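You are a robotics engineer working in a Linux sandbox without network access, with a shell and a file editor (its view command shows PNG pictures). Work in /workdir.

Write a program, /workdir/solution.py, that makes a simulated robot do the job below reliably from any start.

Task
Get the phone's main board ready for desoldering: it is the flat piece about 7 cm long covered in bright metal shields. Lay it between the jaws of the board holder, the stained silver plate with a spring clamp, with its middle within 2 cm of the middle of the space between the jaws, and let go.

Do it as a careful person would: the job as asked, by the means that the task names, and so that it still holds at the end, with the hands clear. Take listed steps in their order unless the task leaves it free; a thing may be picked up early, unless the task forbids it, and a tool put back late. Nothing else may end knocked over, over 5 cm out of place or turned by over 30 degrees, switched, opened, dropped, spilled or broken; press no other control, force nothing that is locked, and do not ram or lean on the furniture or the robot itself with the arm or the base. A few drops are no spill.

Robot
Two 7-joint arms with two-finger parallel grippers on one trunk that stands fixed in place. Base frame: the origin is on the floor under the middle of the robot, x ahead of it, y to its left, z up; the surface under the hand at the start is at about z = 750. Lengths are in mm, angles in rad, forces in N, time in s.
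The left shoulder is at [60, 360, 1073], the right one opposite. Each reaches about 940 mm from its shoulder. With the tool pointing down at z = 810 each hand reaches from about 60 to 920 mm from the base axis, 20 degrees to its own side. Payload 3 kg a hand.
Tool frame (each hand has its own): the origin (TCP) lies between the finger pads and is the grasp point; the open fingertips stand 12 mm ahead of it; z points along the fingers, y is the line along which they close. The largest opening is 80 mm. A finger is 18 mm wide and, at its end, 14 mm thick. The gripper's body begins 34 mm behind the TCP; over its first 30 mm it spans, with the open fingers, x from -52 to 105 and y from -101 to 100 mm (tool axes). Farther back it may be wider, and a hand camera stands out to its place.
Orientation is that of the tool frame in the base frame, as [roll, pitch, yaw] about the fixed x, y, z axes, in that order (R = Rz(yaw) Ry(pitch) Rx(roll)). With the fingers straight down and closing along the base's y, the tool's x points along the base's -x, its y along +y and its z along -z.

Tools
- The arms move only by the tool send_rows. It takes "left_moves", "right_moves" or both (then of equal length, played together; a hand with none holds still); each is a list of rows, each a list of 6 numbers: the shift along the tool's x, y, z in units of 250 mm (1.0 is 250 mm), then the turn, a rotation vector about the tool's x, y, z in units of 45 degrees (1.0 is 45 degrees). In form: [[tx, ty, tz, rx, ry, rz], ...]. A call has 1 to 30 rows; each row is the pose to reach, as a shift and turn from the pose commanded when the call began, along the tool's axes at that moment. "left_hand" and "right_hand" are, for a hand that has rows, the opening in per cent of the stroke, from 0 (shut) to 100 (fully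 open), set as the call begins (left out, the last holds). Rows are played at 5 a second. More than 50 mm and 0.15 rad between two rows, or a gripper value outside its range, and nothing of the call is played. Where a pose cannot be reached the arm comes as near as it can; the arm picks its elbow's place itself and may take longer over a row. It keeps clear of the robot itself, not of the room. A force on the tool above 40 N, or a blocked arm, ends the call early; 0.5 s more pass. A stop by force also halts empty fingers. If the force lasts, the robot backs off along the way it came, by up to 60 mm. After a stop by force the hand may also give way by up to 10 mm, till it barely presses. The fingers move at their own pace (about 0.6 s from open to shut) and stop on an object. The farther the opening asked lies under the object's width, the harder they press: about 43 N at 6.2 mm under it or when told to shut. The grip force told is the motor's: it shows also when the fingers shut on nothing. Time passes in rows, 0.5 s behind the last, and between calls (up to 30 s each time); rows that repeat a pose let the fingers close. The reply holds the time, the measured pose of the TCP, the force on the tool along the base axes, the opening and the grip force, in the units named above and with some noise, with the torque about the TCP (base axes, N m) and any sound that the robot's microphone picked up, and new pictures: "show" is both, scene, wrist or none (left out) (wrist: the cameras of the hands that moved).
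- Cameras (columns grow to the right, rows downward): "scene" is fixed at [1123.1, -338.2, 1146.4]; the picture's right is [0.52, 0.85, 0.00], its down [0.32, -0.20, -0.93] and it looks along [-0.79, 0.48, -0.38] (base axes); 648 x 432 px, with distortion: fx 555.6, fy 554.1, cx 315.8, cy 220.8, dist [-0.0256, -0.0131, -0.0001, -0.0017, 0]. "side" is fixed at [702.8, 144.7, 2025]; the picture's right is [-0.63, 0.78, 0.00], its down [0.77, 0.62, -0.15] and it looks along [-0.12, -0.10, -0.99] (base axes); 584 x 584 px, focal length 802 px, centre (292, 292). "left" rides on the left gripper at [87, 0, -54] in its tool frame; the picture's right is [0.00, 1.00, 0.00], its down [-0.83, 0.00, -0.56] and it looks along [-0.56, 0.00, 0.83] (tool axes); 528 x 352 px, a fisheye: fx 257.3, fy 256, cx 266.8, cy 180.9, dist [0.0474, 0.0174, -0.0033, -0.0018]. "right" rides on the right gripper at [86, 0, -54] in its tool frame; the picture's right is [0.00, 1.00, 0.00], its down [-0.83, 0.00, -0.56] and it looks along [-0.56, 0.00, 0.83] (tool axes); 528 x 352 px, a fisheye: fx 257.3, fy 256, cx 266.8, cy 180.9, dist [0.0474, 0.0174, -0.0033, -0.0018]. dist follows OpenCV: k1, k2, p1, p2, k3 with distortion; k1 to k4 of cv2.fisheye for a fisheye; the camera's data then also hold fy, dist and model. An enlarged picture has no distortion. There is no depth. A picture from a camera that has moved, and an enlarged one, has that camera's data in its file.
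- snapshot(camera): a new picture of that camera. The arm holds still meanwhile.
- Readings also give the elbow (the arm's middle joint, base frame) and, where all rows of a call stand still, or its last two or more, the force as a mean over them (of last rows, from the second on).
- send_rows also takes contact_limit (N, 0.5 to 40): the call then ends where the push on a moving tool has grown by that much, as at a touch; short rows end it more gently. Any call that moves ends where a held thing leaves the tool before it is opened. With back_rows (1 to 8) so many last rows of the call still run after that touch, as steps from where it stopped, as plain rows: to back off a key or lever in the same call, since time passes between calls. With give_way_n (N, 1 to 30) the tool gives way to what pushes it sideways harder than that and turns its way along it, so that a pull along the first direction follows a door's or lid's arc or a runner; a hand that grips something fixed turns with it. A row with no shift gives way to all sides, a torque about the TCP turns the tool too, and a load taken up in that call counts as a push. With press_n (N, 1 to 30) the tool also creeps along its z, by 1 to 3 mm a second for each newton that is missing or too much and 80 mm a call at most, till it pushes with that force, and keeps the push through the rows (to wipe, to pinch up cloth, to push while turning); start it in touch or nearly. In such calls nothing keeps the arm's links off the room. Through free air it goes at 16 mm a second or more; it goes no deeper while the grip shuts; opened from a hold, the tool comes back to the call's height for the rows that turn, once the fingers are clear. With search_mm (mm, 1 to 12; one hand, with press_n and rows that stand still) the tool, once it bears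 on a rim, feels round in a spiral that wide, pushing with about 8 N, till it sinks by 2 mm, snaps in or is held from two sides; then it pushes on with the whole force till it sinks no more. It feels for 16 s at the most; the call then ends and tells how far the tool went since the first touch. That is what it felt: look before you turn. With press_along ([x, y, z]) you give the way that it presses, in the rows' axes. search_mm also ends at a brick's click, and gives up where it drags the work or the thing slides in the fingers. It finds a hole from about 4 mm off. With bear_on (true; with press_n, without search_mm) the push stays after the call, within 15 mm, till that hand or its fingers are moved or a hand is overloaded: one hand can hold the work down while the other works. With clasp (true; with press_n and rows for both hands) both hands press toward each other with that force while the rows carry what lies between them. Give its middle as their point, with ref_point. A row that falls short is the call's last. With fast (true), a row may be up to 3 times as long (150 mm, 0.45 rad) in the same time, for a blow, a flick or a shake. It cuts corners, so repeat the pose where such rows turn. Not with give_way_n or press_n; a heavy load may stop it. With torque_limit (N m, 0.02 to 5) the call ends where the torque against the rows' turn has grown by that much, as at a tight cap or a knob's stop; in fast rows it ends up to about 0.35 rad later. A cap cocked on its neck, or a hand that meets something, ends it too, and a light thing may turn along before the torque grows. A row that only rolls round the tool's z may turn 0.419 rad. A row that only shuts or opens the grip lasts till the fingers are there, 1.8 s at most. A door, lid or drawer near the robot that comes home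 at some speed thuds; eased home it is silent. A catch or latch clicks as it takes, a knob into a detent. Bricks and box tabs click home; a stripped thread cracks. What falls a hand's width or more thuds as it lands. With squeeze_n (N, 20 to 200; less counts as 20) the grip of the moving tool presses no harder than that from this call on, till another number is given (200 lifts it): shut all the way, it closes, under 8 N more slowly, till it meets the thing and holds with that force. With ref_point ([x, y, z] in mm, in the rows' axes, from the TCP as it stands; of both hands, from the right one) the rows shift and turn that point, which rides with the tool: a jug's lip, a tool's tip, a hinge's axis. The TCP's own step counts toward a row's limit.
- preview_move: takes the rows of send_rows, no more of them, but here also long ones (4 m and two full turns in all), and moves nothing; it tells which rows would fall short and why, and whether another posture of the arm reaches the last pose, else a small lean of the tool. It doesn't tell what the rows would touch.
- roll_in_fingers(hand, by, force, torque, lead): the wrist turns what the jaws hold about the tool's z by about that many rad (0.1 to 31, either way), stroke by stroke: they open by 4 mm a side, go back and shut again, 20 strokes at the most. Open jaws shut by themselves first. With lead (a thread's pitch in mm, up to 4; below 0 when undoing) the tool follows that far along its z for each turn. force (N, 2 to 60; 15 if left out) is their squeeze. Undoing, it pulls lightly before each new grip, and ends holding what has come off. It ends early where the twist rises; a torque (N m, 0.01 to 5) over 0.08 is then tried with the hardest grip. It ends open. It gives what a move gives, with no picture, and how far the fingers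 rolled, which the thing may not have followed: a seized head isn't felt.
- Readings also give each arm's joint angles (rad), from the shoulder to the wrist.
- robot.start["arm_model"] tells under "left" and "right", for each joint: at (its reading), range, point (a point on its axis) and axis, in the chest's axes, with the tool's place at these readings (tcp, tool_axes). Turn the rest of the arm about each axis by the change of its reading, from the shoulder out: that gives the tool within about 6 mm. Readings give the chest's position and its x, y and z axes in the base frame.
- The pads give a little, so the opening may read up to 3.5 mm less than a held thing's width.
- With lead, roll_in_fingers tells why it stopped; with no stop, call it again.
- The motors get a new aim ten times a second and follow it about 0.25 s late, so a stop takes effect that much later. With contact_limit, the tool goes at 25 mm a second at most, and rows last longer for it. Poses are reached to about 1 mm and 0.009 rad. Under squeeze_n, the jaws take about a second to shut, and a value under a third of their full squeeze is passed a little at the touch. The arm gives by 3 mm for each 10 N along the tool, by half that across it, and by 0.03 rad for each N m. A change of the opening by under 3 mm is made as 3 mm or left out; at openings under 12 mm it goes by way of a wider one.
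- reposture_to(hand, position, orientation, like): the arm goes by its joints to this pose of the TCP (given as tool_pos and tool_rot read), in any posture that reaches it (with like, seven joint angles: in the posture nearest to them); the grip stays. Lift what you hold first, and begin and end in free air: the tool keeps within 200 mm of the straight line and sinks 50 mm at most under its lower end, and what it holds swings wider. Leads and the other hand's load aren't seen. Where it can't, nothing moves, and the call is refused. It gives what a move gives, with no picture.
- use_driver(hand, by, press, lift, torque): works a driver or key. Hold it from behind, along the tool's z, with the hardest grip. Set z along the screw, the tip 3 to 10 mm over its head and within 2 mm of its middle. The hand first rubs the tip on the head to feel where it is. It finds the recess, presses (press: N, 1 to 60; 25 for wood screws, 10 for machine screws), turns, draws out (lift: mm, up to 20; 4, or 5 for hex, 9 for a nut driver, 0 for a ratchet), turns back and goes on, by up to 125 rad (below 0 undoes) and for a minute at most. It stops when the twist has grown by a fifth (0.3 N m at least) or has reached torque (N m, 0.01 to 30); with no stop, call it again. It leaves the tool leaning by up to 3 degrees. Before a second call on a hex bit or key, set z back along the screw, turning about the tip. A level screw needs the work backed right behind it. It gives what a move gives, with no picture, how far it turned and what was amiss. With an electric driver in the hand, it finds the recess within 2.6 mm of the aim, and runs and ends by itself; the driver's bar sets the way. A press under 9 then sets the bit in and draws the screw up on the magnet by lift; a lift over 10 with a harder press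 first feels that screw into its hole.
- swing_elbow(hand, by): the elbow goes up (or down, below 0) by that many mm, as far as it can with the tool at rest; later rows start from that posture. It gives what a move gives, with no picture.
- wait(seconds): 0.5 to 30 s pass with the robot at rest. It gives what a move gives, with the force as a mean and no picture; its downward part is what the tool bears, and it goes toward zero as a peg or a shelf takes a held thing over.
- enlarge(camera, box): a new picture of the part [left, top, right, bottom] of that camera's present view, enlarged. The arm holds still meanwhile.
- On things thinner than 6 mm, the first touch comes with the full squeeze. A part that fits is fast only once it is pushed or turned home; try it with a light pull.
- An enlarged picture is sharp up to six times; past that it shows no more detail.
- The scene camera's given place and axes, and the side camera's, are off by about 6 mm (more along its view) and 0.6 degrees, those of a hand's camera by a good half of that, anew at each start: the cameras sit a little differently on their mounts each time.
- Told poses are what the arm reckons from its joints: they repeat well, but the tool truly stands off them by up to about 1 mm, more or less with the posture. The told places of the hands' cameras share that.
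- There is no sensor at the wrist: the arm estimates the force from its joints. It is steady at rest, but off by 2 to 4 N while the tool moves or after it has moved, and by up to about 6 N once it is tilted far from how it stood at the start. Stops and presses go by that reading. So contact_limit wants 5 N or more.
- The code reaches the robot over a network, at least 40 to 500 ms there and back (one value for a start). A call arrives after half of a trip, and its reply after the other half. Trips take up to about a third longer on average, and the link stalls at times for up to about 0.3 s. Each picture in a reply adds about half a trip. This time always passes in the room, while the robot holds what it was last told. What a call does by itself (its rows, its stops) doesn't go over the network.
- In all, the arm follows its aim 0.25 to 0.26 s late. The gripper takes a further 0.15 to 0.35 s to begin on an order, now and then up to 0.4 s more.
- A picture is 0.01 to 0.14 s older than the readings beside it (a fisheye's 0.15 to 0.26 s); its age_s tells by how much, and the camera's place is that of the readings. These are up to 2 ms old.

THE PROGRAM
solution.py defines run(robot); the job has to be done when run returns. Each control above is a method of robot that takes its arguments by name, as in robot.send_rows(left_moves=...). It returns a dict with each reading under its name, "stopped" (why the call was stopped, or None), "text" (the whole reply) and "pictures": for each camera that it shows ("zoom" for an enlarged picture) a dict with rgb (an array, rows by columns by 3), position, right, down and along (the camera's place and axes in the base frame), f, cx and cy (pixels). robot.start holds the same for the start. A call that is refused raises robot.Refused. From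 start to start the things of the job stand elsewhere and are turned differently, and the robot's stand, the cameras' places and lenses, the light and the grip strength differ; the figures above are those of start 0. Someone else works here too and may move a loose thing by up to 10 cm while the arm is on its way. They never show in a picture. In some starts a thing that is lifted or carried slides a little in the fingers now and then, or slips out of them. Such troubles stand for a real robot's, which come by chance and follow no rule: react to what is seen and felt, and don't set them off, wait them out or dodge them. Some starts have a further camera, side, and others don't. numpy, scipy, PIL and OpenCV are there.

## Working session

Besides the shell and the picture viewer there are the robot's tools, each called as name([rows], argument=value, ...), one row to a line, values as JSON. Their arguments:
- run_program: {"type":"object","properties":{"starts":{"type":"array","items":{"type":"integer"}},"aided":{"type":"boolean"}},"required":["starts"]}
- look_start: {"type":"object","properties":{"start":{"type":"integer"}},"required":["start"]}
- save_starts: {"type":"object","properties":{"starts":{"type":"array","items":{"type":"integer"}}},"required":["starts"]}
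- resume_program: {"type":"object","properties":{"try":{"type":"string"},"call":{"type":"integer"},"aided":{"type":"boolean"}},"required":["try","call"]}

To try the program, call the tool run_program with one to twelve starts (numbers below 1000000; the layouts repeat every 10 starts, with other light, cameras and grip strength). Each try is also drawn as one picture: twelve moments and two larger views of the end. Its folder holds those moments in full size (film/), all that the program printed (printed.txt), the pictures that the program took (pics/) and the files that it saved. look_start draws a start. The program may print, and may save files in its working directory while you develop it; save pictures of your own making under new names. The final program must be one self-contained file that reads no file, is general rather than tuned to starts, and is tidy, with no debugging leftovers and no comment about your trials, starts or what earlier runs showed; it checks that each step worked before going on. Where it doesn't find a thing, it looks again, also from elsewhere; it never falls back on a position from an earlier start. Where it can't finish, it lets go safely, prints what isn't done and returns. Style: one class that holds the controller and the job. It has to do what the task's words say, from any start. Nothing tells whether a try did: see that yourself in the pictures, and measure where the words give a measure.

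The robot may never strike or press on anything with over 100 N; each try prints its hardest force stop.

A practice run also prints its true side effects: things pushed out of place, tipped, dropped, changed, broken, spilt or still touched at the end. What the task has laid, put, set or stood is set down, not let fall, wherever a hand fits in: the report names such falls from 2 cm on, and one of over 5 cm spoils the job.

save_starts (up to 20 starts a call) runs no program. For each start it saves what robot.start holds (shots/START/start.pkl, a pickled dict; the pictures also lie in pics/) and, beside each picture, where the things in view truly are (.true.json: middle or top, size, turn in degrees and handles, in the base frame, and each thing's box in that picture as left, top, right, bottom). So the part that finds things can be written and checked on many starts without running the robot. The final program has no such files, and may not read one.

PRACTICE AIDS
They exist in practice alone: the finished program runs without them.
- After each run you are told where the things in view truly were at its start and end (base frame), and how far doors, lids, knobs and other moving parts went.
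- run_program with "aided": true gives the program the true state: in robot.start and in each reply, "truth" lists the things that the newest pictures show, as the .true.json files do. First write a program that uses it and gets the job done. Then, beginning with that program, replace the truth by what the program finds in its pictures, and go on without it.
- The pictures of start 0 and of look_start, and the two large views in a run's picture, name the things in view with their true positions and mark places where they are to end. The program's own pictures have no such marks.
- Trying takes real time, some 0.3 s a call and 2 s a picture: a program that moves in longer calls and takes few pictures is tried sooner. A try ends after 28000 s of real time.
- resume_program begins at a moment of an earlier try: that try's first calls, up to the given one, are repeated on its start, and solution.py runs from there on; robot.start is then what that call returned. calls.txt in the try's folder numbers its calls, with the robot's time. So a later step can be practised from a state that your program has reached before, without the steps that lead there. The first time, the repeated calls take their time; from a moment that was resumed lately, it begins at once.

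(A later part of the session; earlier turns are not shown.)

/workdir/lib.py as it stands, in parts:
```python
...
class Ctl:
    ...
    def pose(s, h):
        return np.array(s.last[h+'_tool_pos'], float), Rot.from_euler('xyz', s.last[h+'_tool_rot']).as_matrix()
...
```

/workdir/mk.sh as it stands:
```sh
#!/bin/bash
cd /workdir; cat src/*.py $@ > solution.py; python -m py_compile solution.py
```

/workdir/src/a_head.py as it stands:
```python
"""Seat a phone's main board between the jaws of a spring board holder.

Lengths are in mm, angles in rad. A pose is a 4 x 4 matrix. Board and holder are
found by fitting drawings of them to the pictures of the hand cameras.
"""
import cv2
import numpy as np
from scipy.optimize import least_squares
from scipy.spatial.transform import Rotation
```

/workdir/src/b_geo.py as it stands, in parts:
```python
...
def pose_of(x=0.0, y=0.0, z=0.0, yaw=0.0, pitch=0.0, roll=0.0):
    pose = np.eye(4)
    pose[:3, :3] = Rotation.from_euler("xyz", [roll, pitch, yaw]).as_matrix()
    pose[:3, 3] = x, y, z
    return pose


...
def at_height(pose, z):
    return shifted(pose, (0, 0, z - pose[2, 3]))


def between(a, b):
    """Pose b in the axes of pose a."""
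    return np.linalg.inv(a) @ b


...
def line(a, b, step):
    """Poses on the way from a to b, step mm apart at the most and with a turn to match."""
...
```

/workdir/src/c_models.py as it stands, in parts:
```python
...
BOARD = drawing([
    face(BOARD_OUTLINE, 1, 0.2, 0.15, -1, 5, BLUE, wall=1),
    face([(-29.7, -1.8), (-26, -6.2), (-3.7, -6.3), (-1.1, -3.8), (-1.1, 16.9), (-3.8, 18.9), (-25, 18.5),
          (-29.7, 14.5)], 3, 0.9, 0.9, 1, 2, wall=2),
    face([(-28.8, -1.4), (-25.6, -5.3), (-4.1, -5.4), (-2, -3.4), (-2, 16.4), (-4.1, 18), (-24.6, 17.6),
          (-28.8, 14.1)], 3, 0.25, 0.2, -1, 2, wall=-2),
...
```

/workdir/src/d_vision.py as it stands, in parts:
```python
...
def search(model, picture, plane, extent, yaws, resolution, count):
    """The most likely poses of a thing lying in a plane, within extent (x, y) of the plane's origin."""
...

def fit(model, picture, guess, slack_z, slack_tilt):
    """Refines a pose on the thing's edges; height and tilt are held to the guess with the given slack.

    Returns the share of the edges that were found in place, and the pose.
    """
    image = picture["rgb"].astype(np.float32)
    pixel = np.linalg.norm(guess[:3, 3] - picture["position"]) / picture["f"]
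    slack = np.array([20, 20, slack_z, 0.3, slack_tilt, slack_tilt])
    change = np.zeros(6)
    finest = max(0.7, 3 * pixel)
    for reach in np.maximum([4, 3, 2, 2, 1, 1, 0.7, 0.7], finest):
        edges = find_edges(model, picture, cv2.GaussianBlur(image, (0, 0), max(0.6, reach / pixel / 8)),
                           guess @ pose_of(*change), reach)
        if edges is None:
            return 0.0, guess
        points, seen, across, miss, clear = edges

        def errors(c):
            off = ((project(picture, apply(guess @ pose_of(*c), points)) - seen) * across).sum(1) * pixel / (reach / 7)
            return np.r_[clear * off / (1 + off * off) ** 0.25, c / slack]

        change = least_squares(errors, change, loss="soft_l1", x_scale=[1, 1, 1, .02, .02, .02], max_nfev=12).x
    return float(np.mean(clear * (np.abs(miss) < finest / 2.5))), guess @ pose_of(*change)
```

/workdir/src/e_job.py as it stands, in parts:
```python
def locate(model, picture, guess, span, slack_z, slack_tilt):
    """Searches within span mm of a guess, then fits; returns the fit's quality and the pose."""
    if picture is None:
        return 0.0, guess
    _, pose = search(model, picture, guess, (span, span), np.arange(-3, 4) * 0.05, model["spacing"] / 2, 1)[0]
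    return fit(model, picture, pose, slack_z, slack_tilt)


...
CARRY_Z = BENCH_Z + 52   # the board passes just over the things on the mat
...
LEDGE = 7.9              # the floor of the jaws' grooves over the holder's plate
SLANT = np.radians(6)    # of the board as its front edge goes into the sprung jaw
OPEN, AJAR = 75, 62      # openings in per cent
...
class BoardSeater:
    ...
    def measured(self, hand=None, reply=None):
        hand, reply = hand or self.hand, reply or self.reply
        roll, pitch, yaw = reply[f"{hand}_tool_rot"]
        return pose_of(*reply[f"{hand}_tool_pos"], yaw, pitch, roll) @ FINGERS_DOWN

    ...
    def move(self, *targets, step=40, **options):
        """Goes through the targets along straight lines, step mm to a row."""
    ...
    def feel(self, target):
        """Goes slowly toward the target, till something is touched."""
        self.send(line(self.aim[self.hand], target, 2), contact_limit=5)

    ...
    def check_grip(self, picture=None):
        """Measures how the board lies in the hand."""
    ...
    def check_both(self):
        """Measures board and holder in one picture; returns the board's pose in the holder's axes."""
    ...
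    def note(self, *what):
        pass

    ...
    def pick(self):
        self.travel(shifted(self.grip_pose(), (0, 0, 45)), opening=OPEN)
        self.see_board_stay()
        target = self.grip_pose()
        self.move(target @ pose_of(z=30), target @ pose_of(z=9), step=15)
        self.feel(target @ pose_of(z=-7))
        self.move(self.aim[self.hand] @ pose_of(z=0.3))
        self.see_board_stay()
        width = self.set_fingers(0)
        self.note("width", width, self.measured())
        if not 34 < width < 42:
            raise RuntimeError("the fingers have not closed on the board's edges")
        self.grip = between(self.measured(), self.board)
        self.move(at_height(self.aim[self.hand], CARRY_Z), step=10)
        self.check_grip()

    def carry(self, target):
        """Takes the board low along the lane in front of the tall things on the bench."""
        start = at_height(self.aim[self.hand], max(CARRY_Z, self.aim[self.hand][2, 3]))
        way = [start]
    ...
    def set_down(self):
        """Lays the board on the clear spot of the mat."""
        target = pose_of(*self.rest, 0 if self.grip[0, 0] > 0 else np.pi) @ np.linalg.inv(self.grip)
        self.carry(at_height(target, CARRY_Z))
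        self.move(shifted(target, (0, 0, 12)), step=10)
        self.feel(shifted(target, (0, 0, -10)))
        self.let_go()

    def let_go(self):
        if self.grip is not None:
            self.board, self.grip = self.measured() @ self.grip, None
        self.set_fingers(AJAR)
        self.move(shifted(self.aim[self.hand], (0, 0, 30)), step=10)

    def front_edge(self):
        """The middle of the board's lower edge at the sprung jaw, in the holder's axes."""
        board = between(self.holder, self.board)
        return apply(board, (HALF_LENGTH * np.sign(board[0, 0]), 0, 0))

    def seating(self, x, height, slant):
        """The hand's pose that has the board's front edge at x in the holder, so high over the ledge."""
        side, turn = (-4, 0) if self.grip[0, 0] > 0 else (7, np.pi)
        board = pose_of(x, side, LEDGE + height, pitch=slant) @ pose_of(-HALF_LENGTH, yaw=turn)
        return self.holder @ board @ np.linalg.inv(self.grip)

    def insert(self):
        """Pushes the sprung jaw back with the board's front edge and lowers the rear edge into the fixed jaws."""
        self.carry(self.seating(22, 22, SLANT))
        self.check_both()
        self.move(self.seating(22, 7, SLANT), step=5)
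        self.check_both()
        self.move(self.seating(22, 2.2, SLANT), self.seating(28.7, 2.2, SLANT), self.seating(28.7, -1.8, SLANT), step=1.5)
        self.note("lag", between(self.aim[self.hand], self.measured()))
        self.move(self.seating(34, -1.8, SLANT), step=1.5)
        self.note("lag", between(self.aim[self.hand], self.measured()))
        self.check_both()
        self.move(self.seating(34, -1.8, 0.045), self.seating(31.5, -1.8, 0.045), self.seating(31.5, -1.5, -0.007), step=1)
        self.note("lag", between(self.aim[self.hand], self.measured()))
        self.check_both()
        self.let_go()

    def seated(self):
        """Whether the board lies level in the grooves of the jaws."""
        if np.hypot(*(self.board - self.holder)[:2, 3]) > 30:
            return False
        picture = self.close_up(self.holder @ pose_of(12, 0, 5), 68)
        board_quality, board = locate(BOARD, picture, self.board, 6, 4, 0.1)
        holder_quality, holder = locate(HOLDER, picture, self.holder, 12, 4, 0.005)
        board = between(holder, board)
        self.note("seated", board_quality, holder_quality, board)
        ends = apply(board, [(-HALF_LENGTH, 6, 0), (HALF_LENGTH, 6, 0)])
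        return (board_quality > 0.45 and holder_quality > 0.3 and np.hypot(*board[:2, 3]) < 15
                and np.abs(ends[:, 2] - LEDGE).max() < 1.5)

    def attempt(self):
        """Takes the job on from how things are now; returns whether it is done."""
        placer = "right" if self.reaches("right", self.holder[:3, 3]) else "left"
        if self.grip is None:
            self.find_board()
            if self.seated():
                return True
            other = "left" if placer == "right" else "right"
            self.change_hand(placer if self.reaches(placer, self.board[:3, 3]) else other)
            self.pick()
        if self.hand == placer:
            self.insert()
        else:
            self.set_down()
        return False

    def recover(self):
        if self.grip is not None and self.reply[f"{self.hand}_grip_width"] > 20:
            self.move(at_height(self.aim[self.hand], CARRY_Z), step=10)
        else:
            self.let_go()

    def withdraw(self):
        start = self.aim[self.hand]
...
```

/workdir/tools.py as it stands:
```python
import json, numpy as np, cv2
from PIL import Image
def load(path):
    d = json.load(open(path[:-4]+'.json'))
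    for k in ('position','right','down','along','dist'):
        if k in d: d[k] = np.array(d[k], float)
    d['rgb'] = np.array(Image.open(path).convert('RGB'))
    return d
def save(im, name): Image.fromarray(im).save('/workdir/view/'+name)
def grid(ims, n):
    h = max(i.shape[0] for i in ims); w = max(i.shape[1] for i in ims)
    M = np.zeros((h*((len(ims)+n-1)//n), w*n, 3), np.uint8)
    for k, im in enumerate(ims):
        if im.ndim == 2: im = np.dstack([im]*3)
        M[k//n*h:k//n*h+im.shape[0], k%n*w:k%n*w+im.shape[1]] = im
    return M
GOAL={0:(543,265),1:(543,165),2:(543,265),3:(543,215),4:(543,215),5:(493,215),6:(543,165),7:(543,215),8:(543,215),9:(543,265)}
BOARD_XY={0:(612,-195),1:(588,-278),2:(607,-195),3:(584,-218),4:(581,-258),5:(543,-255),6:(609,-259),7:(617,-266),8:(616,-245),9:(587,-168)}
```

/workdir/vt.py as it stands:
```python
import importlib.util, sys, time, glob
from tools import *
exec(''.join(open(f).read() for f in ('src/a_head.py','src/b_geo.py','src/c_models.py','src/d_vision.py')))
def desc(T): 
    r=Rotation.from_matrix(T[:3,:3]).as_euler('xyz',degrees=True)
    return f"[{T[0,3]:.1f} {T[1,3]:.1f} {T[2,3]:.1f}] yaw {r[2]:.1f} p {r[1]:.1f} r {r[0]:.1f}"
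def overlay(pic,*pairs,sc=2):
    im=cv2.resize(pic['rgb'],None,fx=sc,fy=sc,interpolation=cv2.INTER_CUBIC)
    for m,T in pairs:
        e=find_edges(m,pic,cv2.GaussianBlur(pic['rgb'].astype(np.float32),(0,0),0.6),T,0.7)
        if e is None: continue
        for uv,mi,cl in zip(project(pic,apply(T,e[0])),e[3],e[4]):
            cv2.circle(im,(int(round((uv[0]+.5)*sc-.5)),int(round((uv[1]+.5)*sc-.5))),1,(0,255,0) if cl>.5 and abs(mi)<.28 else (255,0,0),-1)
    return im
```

View /workdir/view/b.png

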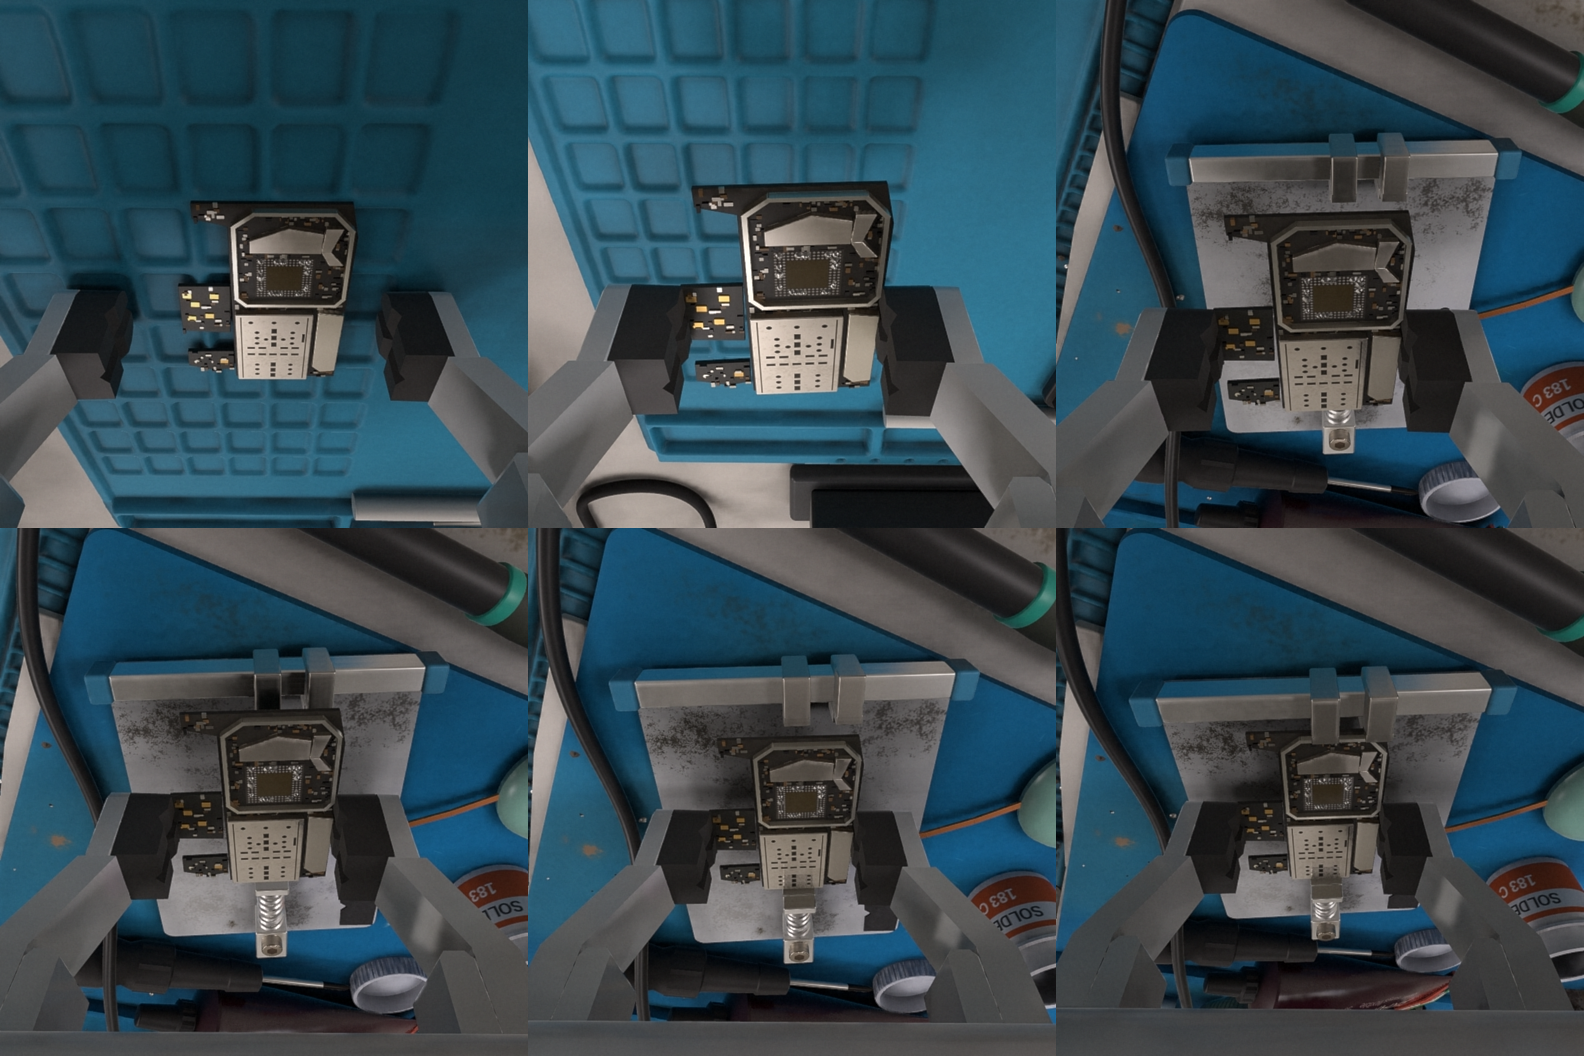

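```bash
cd /workdir && cat > t3.py <<'E'
from vt import *
pic=load('runs/009_start3/pics/033_zoom.png')
G=pose_of(543.9,212.7,764.7,np.radians(25.3))@pose_of(0.6,-4.1,7.7)
s,P=search(BOARD,pic,G,(8,8),np.arange(-3,4)*0.05,0.75,1)[0]
print(s,desc(between(G,P)))
src=open('src/d_vision.py').read()
for sched in ([4,3,2,2,1,1,.7,.7],[3,2,2,1,1,.7,.7],[2,2,1,1,.7,.7],[1,1,1,.7,.7]):
    exec(src.replace('[4, 3, 2, 2, 1, 1, 0.7, 0.7]',str(sched)))
    q,F=fit(BOARD,pic,P,2,0.05); print(sched,round(q,2),desc(between(G,F)))
E
python t3.py
```

```text
0.5730018615722656 [-0.8 -0.0 0.0] yaw -0.0 p 0.0 r 0.0
[4, 3, 2, 2, 1, 1, 0.7, 0.7] 0.35 [0.1 -0.4 -2.5] yaw 0.5 p -5.1 r -1.0
[3, 2, 2, 1, 1, 0.7, 0.7] 0.73 [-0.3 -0.2 -0.2] yaw -0.1 p 0.3 r 0.3
[2, 2, 1, 1, 0.7, 0.7] 0.72 [-0.3 -0.2 -0.2] yaw -0.1 p 0.3 r 0.3
[1, 1, 1, 0.7, 0.7] 0.72 [-0.3 -0.2 -0.2] yaw -0.0 p 0.3 r 0.3
```

```bash
cd /workdir && python - <<'E'
p='src/d_vision.py'
s=open(p).read()
s=s.replace('''def fit(model, picture, guess, slack_z, slack_tilt):
    """Refines a pose on the thing's edges; height and tilt are held to the guess with the given slack.
''','''def fit(model, picture, guess, widest, slack_z, slack_tilt):
    """Refines a pose on edges up to widest mm off; height and tilt are held to the guess with the given slack.
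''')
s=s.replace("for reach in np.maximum([4, 3, 2, 2, 1, 1, 0.7, 0.7], finest):","for reach in (max(r, finest) for r in (4, 3, 2, 2, 1, 1, 0.7, 0.7) if r <= widest):")
open(p,'w').write(s)
p='src/e_job.py'
s=open(p).read()
s=s.replace("    return fit(model, picture, pose, slack_z, slack_tilt)\n","    return max((fit(model, picture, pose, widest, slack_z, slack_tilt) for widest in (4, 2)), key=lambda f: f[0])\n")
s=s.replace("line(self.aim[self.hand], target, 2), contact_limit=5","line(self.aim[self.hand], target, 1), contact_limit=5")
s=s.replace('''        self.grip = between(self.measured(), self.board)
        self.move(at_height(self.aim[self.hand], CARRY_Z), step=10)
        self.check_grip()
''','''        self.grip = between(self.measured(), self.board)
        self.check_grip()

    def lift(self):
        self.move(at_height(self.aim[self.hand], CARRY_Z), step=10)
        self.check_grip()
''')
a=s.index('    def insert(self):'); b=s.index('    def seated(self):')
s=s[:a]+'''    def engaged(self):
        """Whether the board's front edge is in the groove of the sprung jaw."""
        x, y, z = self.front_edge()
        return 26 < x < 37 and abs(y) < 20 and abs(z - LEDGE) < 2 and abs(between(self.holder, self.board)[0, 0]) > 0.98

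    def enter(self):
        """Brings the board in aslant and sets its front edge on the ledge of the sprung jaw."""
        self.carry(self.seating(22, 22, SLANT))
        self.check_both()
        self.move(self.seating(22, 7, SLANT), step=5)
        self.check_both()
        self.move(self.seating(22, 2.2, SLANT), self.seating(28.7, 2.2, SLANT), self.seating(28.7, PRESS, SLANT), step=1.5)
        self.note("lag", between(self.aim[self.hand], self.measured()))

    def clamp(self):
        """Pushes the sprung jaw back with the board and lowers its rear edge into the fixed jaws.

        The board bears down on the jaw meanwhile, so that the holder does not slide away.
        """
        slant = np.arcsin(abs(between(self.holder, self.measured() @ self.grip)[2, 0]))
        self.move(self.seating(33.8, PRESS, slant), step=1.5)
        self.note("lag", between(self.aim[self.hand], self.measured()))
        self.check_both()
        self.move(self.seating(33.5, PRESS, 0.045), self.seating(30.8, PRESS, 0.045), step=1)
        self.note("lag", between(self.aim[self.hand], self.measured()))
        self.move(self.seating(30.8, PRESS / 1.5, -0.007), step=1)
        self.note("lag", between(self.aim[self.hand], self.measured()))
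        self.check_both()
        self.let_go()

'''+s[b:]
s=s.replace('''            self.pick()
        if self.hand == placer:
            self.insert()
        else:
            self.set_down()
        return False

    def recover(self):
        if self.grip is not None and self.reply[f"{self.hand}_grip_width"] > 20:
''','''            self.pick()
        if not self.engaged():
            self.lift()
            if self.hand != placer:
                self.set_down()
                return False
            self.enter()
        self.clamp()
        return False

    def recover(self):
        held = self.grip is not None and self.reply[f"{self.hand}_grip_width"] > 20
        if held and (self.measured() @ self.grip)[2, 3] > self.holder[2, 3] + LEDGE + 8:
''')
s=s.replace("SLANT = np.radians(6) ","PRESS = -2.3             # aimed so far under the ledge, the board bears on it with about 5 N\nSLANT = np.radians(6) ")
open(p,'w').write(s)
E
cat >> dev.py <<'E'
import pickle
_locate = locate
_n = [0]
def locate(model, picture, guess, *a):
    r = _locate(model, picture, guess, *a)
    if picture is not None:
        _n[0] += 1
        with open('locate.pkl', 'ab') as f:
            pickle.dump(('BOARD' if model is BOARD else 'HOLDER', {k: v for k, v in picture.items() if k != 'rgb'}, cv2.imencode('.png', picture['rgb'])[1], guess, a, r), f)
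    return r
E
./mk.sh dev.py
cat > n.sh <<'E'
#!/bin/bash
# n.sh RUN [pattern]: notes of a run
for d in /workdir/runs/$1_*; do echo "== $(basename $d)"; grep -E "${2:-.}" $d/notes.txt | sed 's/the commanded pose[^[]*//; s/(the readings are from after the stop); //; s/the force on the tool changed by as much as was asked/touch/' | cut -c1-${3:-200}; done
E
chmod +x n.sh
```

```text
(no output)
```

run_program(starts=[1,2,3,4,5,6], aided=true)

```text
start 1: the program crashed; ended at 63 s after 57 calls; force stops 0; side effects: none; picture: runs/010_start1/film.png
truly, at the start (base frame, mm): phone main board middle [588.0, -278.0, 754.0], turned -90.0 degrees; holder jaws top [543.0, 165.0, 772.0], turned -64.0 degrees; focus knob middle [661.0, 274.0, 965.0], turned to -0.2 degrees (shut -300.0, open 300.0); ring light thumbscrew middle [538.0, 307.0, 971.0], turned to -0.0 degrees (shut 0.0, open 360.0); zoom knob middle [522.0, 327.0, 997.0], turned to 0.0 degrees (shut 0.0, open 270.0); microscope head middle [562.0, 350.0, 1048.0], slid to -0.0 (shut -20.0, open 20.0); ring light switch middle [630.0, 388.0, 1023.0], turned to 44.0 degrees (shut 0.0, open 44.0); stencil case middle [512.0, -150.0, 754.0], turned -90.0 degrees; plastic pry pick middle [545.0, -150.0, 753.0], turned -90.0 degrees; flux syringe cap middle [529.0, -90.0, 762.0], turned 118.0 degrees; holder jaw middle [569.0, 178.0, 771.0], slid to -3.0 (shut -3.0, open 8.0); glue tube cap middle [666.0, 176.0, 776.0], turned 174.0 degrees; earpiece speaker middle [554.0, -102.0, 754.0], turned -89.0 degrees; grey screwdriver middle [528.0, -57.0, 761.0], turned 125.0 degrees; glue tube middle [672.0, 235.0, 772.0], turned 174.0 degrees; black screwdriver middle [644.0, 184.0,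 768.0], turned -174.0 degrees
truly, at the end (base frame, mm): phone main board middle [559.0, 138.0, 765.0], turned -57.0 degrees; holder jaws top [543.0, 165.0, 772.0], turned -64.0 degrees; holder jaw middle [569.0, 178.0, 771.0], slid to -3.0 (shut -3.0, open 8.0); board holder middle [560.0, 173.0, 769.0], turned -64.0 degrees; copper wick end middle [550.0, 206.0, 765.0], turned to 0.0 degrees (shut -60.0, open 60.0); copper wick middle middle [540.0, 219.0, 764.0], turned to 0.2 degrees (shut -60.0, open 60.0); copper wick root middle [528.0, 231.0, 763.0], turned to 2.2 degrees (shut -60.0, open 60.0); soldering iron middle [471.0, 205.0, 764.0], turned 180.0 degrees; black screwdriver middle [647.0, 185.0, 767.0], turned -174.0 degrees; solder wick spool middle [511.0, 255.0, 764.0], turned -90.0 degrees; solder paste jar middle [566.0, 270.0, 775.0], turned 10.0 degrees; ring light thumbscrew middle [538.0, 307.0, 971.0], turned to -0.0 degrees (shut 0.0, open 360.0); glue tube cap middle [666.0, 176.0, 776.0], turned 174.0 degrees; focus knob middle [661.0, 274.0, 965.0], turned to -0.2 degrees (shut -300.0, open 300.0); crumpled tissue middle [600.0, 40.0, 760.0]; toothbrush middle [525.0, 17.0, 758.0], turned 129.0 degrees
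truly, parts that move: focus knob turns from -300 (shut) to 300 (open) degrees: -0.2 at the start, -0.2 to -0.2 on the way, -0.2 at the end; ring light thumbscrew turns from 0 (shut) to 360 (open) degrees: -0 at the start, -0 to -0 on the way, -0 at the end; zoom knob turns from 0 (shut) to 270 (open) degrees: 0 at the start, 0 to 0 on the way, 0 at the end; microscope head slides from -20 (shut) to 20 (open) mm: -0 at the start, -0 to -0 on the way, -0 at the end; ring light switch turns from 0 (shut) to 44 (open) degrees: 44 at the start, 44 to 44 on the way, 44 at the end; holder jaw slides from -3 (shut) to 8 (open) mm: -3 at the start, -3 to -3 on the way, -3 at the end; tweezers arm turns from 0 (shut) to 3 (open) degrees: -0 at the start, -0 to -0 on the way, -0 at the end; copper wick end turns from -60 (shut) to 60 (open) degrees: 0 at the start, 0 to 0 on the way, 0 at the end
Trying again: the holder is not where it was
Trying again: the holder is not where it was
Trying again: the holder is not where it was
Trying again: the holder is not where it was
Trying again: the holder is not where it was
Trying again: the holder is not where it was
Trying again: the holder is not where it was
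Trying again: the holder is not where it was
Not done: the board is not between the jaws of the holder.
Traceback (most recent call last):
  File "solution.py", line 673, in run
    BoardSeater(robot).work()
    ~~~~~~~~~~~~~~~~~~~~~~~^^
  File "solution.py", line 669, in work
    self.withdraw()
    ~~~~~~~~~~~~~^^
  File "solution.py", line 655, in withdraw
    self.travel(pose_of(450, min(start[1, 3], 60), TRAVEL_Z + 30))
    ~~~~~~~~~~~^^^^^^^^^^^^^^^^^^^^^^^^^^^^^^^^^^^^^^^^^^^^^^^^^^^
  File "solution.py", line 393, in travel
    self.move(at_height(start, z), at_height(target, z), target, **options)
    ~~~~~~~~~^^^^^^^^^^^^^^^^^^^^^^^^^^^^^^^^^^^^^^^^^^^^^^^^^^^^^^^^^^^^^^
  File "solution.py", line 378, in move
    raise RuntimeError(trouble)
RuntimeError: stopped in row 3 (right hand): the held thing left the tool; the commanded pose is now the measured one

start 2: the program ran to its end; ended at 81 s after 43 calls; force stops 0; side effects: none; picture: runs/010_start2/film.png
truly, at the start (base frame, mm): phone main board middle [607.0, -195.0, 754.0], turned -90.0 degrees; holder jaws top [543.0, 265.0, 772.0], turned -64.0 degrees; ring light thumbscrew middle [538.0, 407.0, 971.0], turned to -0.0 degrees (shut 0.0, open 360.0); zoom knob middle [522.0, 427.0, 997.0], turned to 0.0 degrees (shut 0.0, open 270.0); holder jaw middle [569.0, 278.0, 771.0], slid to -3.0 (shut -3.0, open 8.0); soldering iron middle [471.0, 305.0, 764.0], turned 180.0 degrees; board holder middle [560.0, 273.0, 769.0], turned -64.0 degrees; copper wick end middle [550.0, 306.0, 765.0], turned to 0.0 degrees (shut -60.0, open 60.0); focus knob middle [661.0, 374.0, 965.0], turned to -0.2 degrees (shut -300.0, open 300.0); copper wick middle middle [540.0, 319.0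, 764.0], turned to 0.2 degrees (shut -60.0, open 60.0); copper wick root middle [528.0, 331.0, 763.0], turned to 2.2 degrees (shut -60.0, open 60.0); solder wick spool middle [511.0, 355.0, 764.0], turned -90.0 degrees; toothbrush middle [525.0, 117.0, 758.0], turned 129.0 degrees; microscope head middle [562.0, 450.0, 1048.0], slid to -0.0 (shut -20.0, open 20.0); solder paste jar middle [566.0, 370.0, 775.0], turned 10.0 degrees; black screwdriver middle [644.0, 284.0, 768.0], turned -174.0 degrees
truly, at the end (base frame, mm): phone main board middle [545.0, 261.0, 773.0], turned -65.0 degrees; holder jaws top [543.0, 265.0, 772.0], turned -65.0 degrees; grey screwdriver middle [528.0, 43.0, 761.0], turned 125.0 degrees; flux syringe cap middle [529.0, 10.0, 762.0], turned 118.0 degrees; toothbrush middle [525.0, 117.0, 758.0], turned 129.0 degrees; used wick piece middle [551.0, 86.0, 753.0], turned -90.0 degrees; flux syringe middle [562.0, 28.0, 762.0], turned 118.0 degrees; earpiece speaker middle [554.0, -2.0, 754.0], turned -89.0 degrees; stencil case middle [512.0, -50.0, 754.0], turned -90.0 degrees; plastic pry pick middle [545.0, -50.0, 753.0], turned -90.0 degrees; steel spatula middle [608.0, 107.0, 755.0], turned 128.0 degrees; crumpled tissue middle [600.0, 140.0, 760.0]; charging board middle [627.0, 64.0, 754.0], turned -90.0 degrees; flex cable middle [633.0, 39.0, 755.0], turned -90.0 degrees; alcohol bottle cap middle [697.0, 62.0, 868.0], turned -138.0 degrees; phone battery middle [617.0, -30.0, 760.0], turned -91.0 degrees
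truly, parts that move: ring light thumbscrew turns from 0 (shut) to 360 (open) degrees: -0 at the start, -0 to -0 on the way, -0 at the end; zoom knob turns from 0 (shut) to 270 (open) degrees: 0 at the start, 0 to 0 on the way, 0 at the end; holder jaw slides from -3 (shut) to 8 (open) mm: -3 at the start, -3 to 1.9 on the way, -0 at the end; copper wick end turns from -60 (shut) to 60 (open) degrees: 0 at the start, 0 to 0 on the way, 0 at the end; focus knob turns from -300 (shut) to 300 (open) degrees: -0.2 at the start, -0.2 to -0.2 on the way, -0.2 at the end; copper wick middle turns from -60 (shut) to 60 (open) degrees: 0.2 at the start, 0.2 to 0.2 on the way, 0.2 at the end; copper wick root turns from -60 (shut) to 60 (open) degrees: 2.2 at the start, 2.2 to 2.4 on the way, 2.4 at the end; microscope head slides from -20 (shut) to 20 (open) mm: -0 at the start, -0 to -0 on the way, -0 at the end
Trying again: the board has moved
The board is clamped between the jaws of the holder.

start 3: the program ran to its end; ended at 80 s after 43 calls; force stops 0; side effects: none; picture: runs/010_start3/film.png
truly, at the start (base frame, mm): phone main board middle [584.0, -218.0, 754.0], turned -90.0 degrees; holder jaws top [543.0, 215.0, 772.0], turned -64.0 degrees; focus knob middle [661.0, 324.0, 965.0], turned to -0.2 degrees (shut -300.0, open 300.0); ring light thumbscrew middle [538.0, 357.0, 971.0], turned to -0.0 degrees (shut 0.0, open 360.0); zoom knob middle [522.0, 377.0, 997.0], turned to 0.0 degrees (shut 0.0, open 270.0); microscope head middle [562.0, 400.0, 1048.0], slid to -0.0 (shut -20.0, open 20.0); ring light switch middle [630.0, 438.0, 1023.0], turned to 44.0 degrees (shut 0.0, open 44.0); holder jaw middle [569.0, 228.0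, 771.0], slid to -3.0 (shut -3.0, open 8.0); board holder middle [560.0, 223.0, 769.0], turned -64.0 degrees; glue tube cap middle [666.0, 226.0, 776.0], turned 174.0 degrees; black screwdriver middle [644.0, 234.0, 768.0], turned -174.0 degrees; copper wick end middle [550.0, 256.0, 765.0], turned to 0.0 degrees (shut -60.0, open 60.0); copper wick middle middle [540.0, 269.0, 764.0], turned to 0.2 degrees (shut -60.0, open 60.0); copper wick root middle [528.0, 281.0, 763.0], turned to 2.2 degrees (shut -60.0, open 60.0); alcohol bottle cap middle [697.0, 12.0, 868.0], turned -138.0 degrees; solder paste jar middle [566.0, 320.0, 775.0], turned 10.0 degrees
truly, at the end (base frame, mm): phone main board middle [546.0, 211.0, 773.0], turned -65.0 degrees; holder jaws top [544.0, 215.0, 772.0], turned -64.0 degrees; toothbrush middle [525.0, 67.0, 758.0], turned 129.0 degrees; grey screwdriver middle [528.0, -7.0, 761.0], turned 125.0 degrees; used wick piece middle [551.0, 36.0, 753.0], turned -90.0 degrees; flux syringe cap middle [529.0, -40.0, 762.0], turned 118.0 degrees; flux syringe middle [562.0, -22.0, 762.0], turned 118.0 degrees; crumpled tissue middle [600.0, 90.0, 760.0]; steel spatula middle [608.0, 57.0, 755.0], turned 128.0 degrees; earpiece speaker middle [554.0, -52.0, 754.0], turned -89.0 degrees; stencil case middle [512.0, -100.0, 754.0], turned -90.0 degrees; zoom knob middle [522.0, 377.0, 997.0], turned to 0.0 degrees (shut 0.0, open 270.0); soldering iron middle [471.0, 255.0, 764.0], turned 180.0 degrees; charging board middle [627.0, 14.0, 754.0], turned -90.0 degrees; board holder middle [560.0, 224.0, 769.0], turned -64.0 degrees; plastic pry pick middle [545.0, -100.0, 753.0], turned -90.0 degrees
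truly, parts that move: focus knob turns from -300 (shut) to 300 (open) degrees: -0.2 at the start, -0.2 to -0.2 on the way, -0.2 at the end; ring light thumbscrew turns from 0 (shut) to 360 (open) degrees: -0 at the start, -0 to -0 on the way, -0 at the end; zoom knob turns from 0 (shut) to 270 (open) degrees: 0 at the start, 0 to 0 on the way, 0 at the end; microscope head slides from -20 (shut) to 20 (open) mm: -0 at the start, -0 to -0 on the way, -0 at the end; ring light switch turns from 0 (shut) to 44 (open) degrees: 44 at the start, 44 to 44 on the way, 44 at the end; holder jaw slides from -3 (shut) to 8 (open) mm: -3 at the start, -3 to 3 on the way, -0 at the end; copper wick end turns from -60 (shut) to 60 (open) degrees: 0 at the start, 0 to 0 on the way, 0 at the end; copper wick middle turns from -60 (shut) to 60 (open) degrees: 0.2 at the start, 0.2 to 0.2 on the way, 0.2 at the end
Trying again: the fingers have not closed on the board's edges
The board is clamped between the jaws of the holder.

start 4: the program ran to its end; ended at 56 s after 44 calls; force stops 0; side effects: none; picture: runs/010_start4/film.png
truly, at the start (base frame, mm): phone main board middle [581.0, -258.0, 754.0], turned -90.0 degrees; holder jaws top [543.0, 215.0, 772.0], turned -64.0 degrees; focus knob middle [661.0, 324.0, 965.0], turned to -0.2 degrees (shut -300.0, open 300.0); glue tube cap middle [666.0, 226.0, 776.0], turned 174.0 degrees; black screwdriver middle [644.0, 234.0, 768.0], turned -174.0 degrees; clear dust cap middle [731.0, 169.0, 771.0], turned -85.0 degrees; remover needle cap middle [706.0, 275.0, 772.0], turned 57.0 degrees; glue remover bottle middle [737.0, 254.0, 772.0], turned 57.0 degrees; glue tube middle [672.0, 285.0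, 772.0], turned 174.0 degrees; alcohol bottle cap middle [697.0, 12.0, 868.0], turned -138.0 degrees; iron temperature dial middle [785.0, 156.0, 787.0], turned to 180.0 degrees (shut 0.0, open 270.0); dispensing nozzle middle [750.0, 202.0, 762.0], turned -178.0 degrees; steel pry card middle [696.0, 135.0, 753.0], turned -89.0 degrees; holder jaw middle [569.0, 228.0, 771.0], slid to -3.0 (shut -3.0, open 8.0); charging socket middle [667.0, 117.0, 754.0], turned -90.0 degrees; pry card sleeve middle [736.0, 131.0, 758.0], turned -90.0 degrees
truly, at the end (base frame, mm): phone main board middle [544.0, 211.0, 773.0], turned -65.0 degrees; holder jaws top [542.0, 215.0, 772.0], turned -64.0 degrees; toothbrush middle [525.0, 67.0, 758.0], turned 129.0 degrees; grey screwdriver middle [528.0, -7.0, 761.0], turned 125.0 degrees; used wick piece middle [551.0, 36.0, 753.0], turned -90.0 degrees; flux syringe cap middle [529.0, -40.0, 762.0], turned 118.0 degrees; flux syringe middle [562.0, -22.0, 762.0], turned 118.0 degrees; crumpled tissue middle [600.0, 90.0, 760.0]; steel spatula middle [608.0, 57.0, 755.0], turned 128.0 degrees; earpiece speaker middle [554.0, -52.0, 754.0], turned -89.0 degrees; stencil case middle [512.0, -100.0, 754.0], turned -90.0 degrees; soldering iron middle [471.0, 255.0, 764.0], turned 180.0 degrees; board holder middle [559.0, 223.0, 769.0], turned -64.0 degrees; charging board middle [627.0, 14.0, 754.0], turned -90.0 degrees; plastic pry pick middle [545.0, -100.0, 753.0], turned -90.0 degrees; green film scrap middle [637.0, 44.0, 753.0], turned -90.0 degrees
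truly, parts that move: focus knob turns from -300 (shut) to 300 (open) degrees: -0.2 at the start, -0.2 to -0.2 on the way, -0.2 at the end; iron temperature dial turns from 0 (shut) to 270 (open) degrees: 180 at the start, 180 to 180 on the way, 180 at the end; holder jaw slides from -3 (shut) to 8 (open) mm: -3 at the start, -3 to 0.5 on the way, -0 at the end; zoom knob turns from 0 (shut) to 270 (open) degrees: 0 at the start, 0 to 0 on the way, 0 at the end; microscope head slides from -20 (shut) to 20 (open) mm: -0 at the start, -0 to -0 on the way, -0 at the end; tweezers arm turns from 0 (shut) to 3 (open) degrees: -0 at the start, -0 to -0 on the way, -0 at the end; copper wick middle turns from -60 (shut) to 60 (open) degrees: 0.2 at the start, 0.2 to 0.2 on the way, 0.2 at the end; copper wick root turns from -60 (shut) to 60 (open) degrees: 2.2 at the start, 2.2 to 2.2 on the way, 2.2 at the end
Trying again: the board has moved
The board is clamped between the jaws of the holder.

start 5: the program ran to its end; ended at 61 s after 40 calls; force stops 0; side effects: none; picture: runs/010_start5/film.png
truly, at the start (base frame, mm): phone main board middle [543.0, -255.0, 754.0], turned -90.0 degrees; holder jaws top [493.0, 215.0, 772.0], turned -64.0 degrees; ring light thumbscrew middle [488.0, 357.0, 971.0], turned to -0.0 degrees (shut 0.0, open 360.0); zoom knob middle [472.0, 377.0, 997.0], turned to 0.0 degrees (shut 0.0, open 270.0); focus knob middle [611.0, 324.0, 965.0], turned to -0.2 degrees (shut -300.0, open 300.0); soldering iron middle [421.0, 255.0, 764.0], turned 180.0 degrees; holder jaw middle [519.0, 228.0, 771.0], slid to -3.0 (shut -3.0, open 8.0); board holder middle [510.0, 223.0, 769.0], turned -64.0 degrees; copper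 wick end middle [500.0, 256.0, 765.0], turned to 0.0 degrees (shut -60.0, open 60.0); copper wick middle middle [490.0, 269.0, 764.0], turned to 0.2 degrees (shut -60.0, open 60.0); copper wick root middle [478.0, 281.0, 763.0], turned to 2.2 degrees (shut -60.0, open 60.0); microscope head middle [512.0, 400.0, 1048.0], slid to -0.0 (shut -20.0, open 20.0); solder wick spool middle [461.0, 305.0, 764.0], turned -90.0 degrees; solder paste jar middle [516.0, 320.0, 775.0], turned 10.0 degrees; plastic pry pick middle [495.0, -100.0, 753.0], turned -90.0 degrees; stencil case middle [462.0, -100.0, 754.0], turned -90.0 degrees
truly, at the end (base frame, mm): phone main board middle [494.0, 211.0, 773.0], turned -64.0 degrees; holder jaws top [492.0, 214.0, 772.0], turned -64.0 degrees; toothbrush middle [475.0, 67.0, 758.0], turned 129.0 degrees; grey screwdriver middle [478.0, -7.0, 761.0], turned 125.0 degrees; used wick piece middle [501.0, 36.0, 753.0], turned -90.0 degrees; flux syringe middle [512.0, -22.0, 762.0], turned 118.0 degrees; flux syringe cap middle [479.0, -40.0, 762.0], turned 118.0 degrees; crumpled tissue middle [550.0, 90.0, 760.0]; zoom knob middle [472.0, 377.0, 997.0], turned to 0.0 degrees (shut 0.0, open 270.0); steel spatula middle [558.0, 57.0, 755.0], turned 128.0 degrees; ring light thumbscrew middle [488.0, 357.0, 971.0], turned to -0.0 degrees (shut 0.0, open 360.0); alcohol bottle cap middle [647.0, 12.0, 868.0], turned -138.0 degrees; earpiece speaker middle [504.0, -52.0, 754.0], turned -89.0 degrees; charging board middle [577.0, 14.0, 754.0], turned -90.0 degrees; green film scrap middle [587.0, 44.0, 753.0], turned -90.0 degrees; flex cable middle [583.0, -11.0, 755.0], turned -90.0 degrees
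truly, parts that move: ring light thumbscrew turns from 0 (shut) to 360 (open) degrees: -0 at the start, -0 to -0 on the way, -0 at the end; zoom knob turns from 0 (shut) to 270 (open) degrees: 0 at the start, 0 to 0 on the way, 0 at the end; focus knob turns from -300 (shut) to 300 (open) degrees: -0.2 at the start, -0.2 to -0.2 on the way, -0.2 at the end; holder jaw slides from -3 (shut) to 8 (open) mm: -3 at the start, -3 to 0.9 on the way, -0 at the end; copper wick end turns from -60 (shut) to 60 (open) degrees: 0 at the start, 0 to 0 on the way, 0 at the end; copper wick middle turns from -60 (shut) to 60 (open) degrees: 0.2 at the start, 0.2 to 0.2 on the way, 0.2 at the end; copper wick root turns from -60 (shut) to 60 (open) degrees: 2.2 at the start, 2.2 to 2.5 on the way, 2.5 at the end; microscope head slides from -20 (shut) to 20 (open) mm: -0 at the start, -0 to -0 on the way, -0 at the end
Trying again: the board has moved
The board is clamped between the jaws of the holder.

start 6: the program ran to its end; ended at 48 s after 33 calls; force stops 0; side effects: none; picture: runs/010_start6/film.png
truly, at the start (base frame, mm): phone main board middle [609.0, -259.0, 754.0], turned -90.0 degrees; holder jaws top [543.0, 165.0, 772.0], turned -64.0 degrees; zoom knob middle [522.0, 327.0, 997.0], turned to 0.0 degrees (shut 0.0, open 270.0); soldering iron middle [471.0, 205.0, 764.0], turned 180.0 degrees; microscope head middle [562.0, 350.0, 1048.0], slid to -0.0 (shut -20.0, open 20.0); copper wick root middle [528.0, 231.0, 763.0], turned to 2.2 degrees (shut -60.0, open 60.0); board holder middle [560.0, 173.0, 769.0], turned -64.0 degrees; copper wick middle middle [540.0, 219.0, 764.0], turned to 0.2 degrees (shut -60.0, open 60.0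); holder jaw middle [569.0, 178.0, 771.0], slid to -3.0 (shut -3.0, open 8.0); copper wick end middle [550.0, 206.0, 765.0], turned to 0.0 degrees (shut -60.0, open 60.0); solder wick spool middle [511.0, 255.0, 764.0], turned -90.0 degrees; focus knob middle [661.0, 274.0, 965.0], turned to -0.2 degrees (shut -300.0, open 300.0); solder paste jar middle [566.0, 270.0, 775.0], turned 10.0 degrees; toothbrush middle [525.0, 17.0, 758.0], turned 129.0 degrees; black screwdriver middle [644.0, 184.0, 768.0], turned -174.0 degrees; crumpled tissue middle [600.0, 40.0, 760.0]
truly, at the end (base frame, mm): phone main board middle [545.0, 161.0, 773.0], turned -64.0 degrees; holder jaws top [543.0, 165.0, 772.0], turned -64.0 degrees; toothbrush middle [525.0, 17.0, 758.0], turned 129.0 degrees; soldering iron middle [471.0, 205.0, 764.0], turned 180.0 degrees; used wick piece middle [551.0, -14.0, 753.0], turned -90.0 degrees; grey screwdriver middle [528.0, -57.0, 761.0], turned 125.0 degrees; board holder middle [560.0, 173.0, 769.0], turned -64.0 degrees; crumpled tissue middle [600.0, 40.0, 760.0]; holder jaw middle [571.0, 179.0, 771.0], slid to -0.0 (shut -3.0, open 8.0); zoom knob middle [522.0, 327.0, 997.0], turned to 0.0 degrees (shut 0.0, open 270.0); flux syringe cap middle [529.0, -90.0, 762.0], turned 118.0 degrees; steel spatula middle [608.0, 7.0, 755.0], turned 128.0 degrees; flux syringe middle [562.0, -72.0, 762.0], turned 118.0 degrees; copper wick end middle [550.0, 206.0, 765.0], turned to 0.0 degrees (shut -60.0, open 60.0); copper wick middle middle [540.0, 219.0, 764.0], turned to 0.2 degrees (shut -60.0, open 60.0); soldering iron cord middle [491.0, 95.0, 687.0]
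truly, parts that move: zoom knob turns from 0 (shut) to 270 (open) degrees: 0 at the start, 0 to 0 on the way, 0 at the end; microscope head slides from -20 (shut) to 20 (open) mm: -0 at the start, -0 to -0 on the way, -0 at the end; copper wick root turns from -60 (shut) to 60 (open) degrees: 2.2 at the start, 2.2 to 2.2 on the way, 2.2 at the end; copper wick middle turns from -60 (shut) to 60 (open) degrees: 0.2 at the start, 0.2 to 0.2 on the way, 0.2 at the end; holder jaw slides from -3 (shut) to 8 (open) mm: -3 at the start, -3 to 1.6 on the way, -0 at the end; copper wick end turns from -60 (shut) to 60 (open) degrees: 0 at the start, 0 to 0 on the way, 0 at the end; focus knob turns from -300 (shut) to 300 (open) degrees: -0.2 at the start, -0.2 to -0.2 on the way, -0.2 at the end; ring light thumbscrew turns from 0 (shut) to 360 (open) degrees: -0 at the start, -0 to -0 on the way, -0 at the end
The board is clamped between the jaws of the holder.
```

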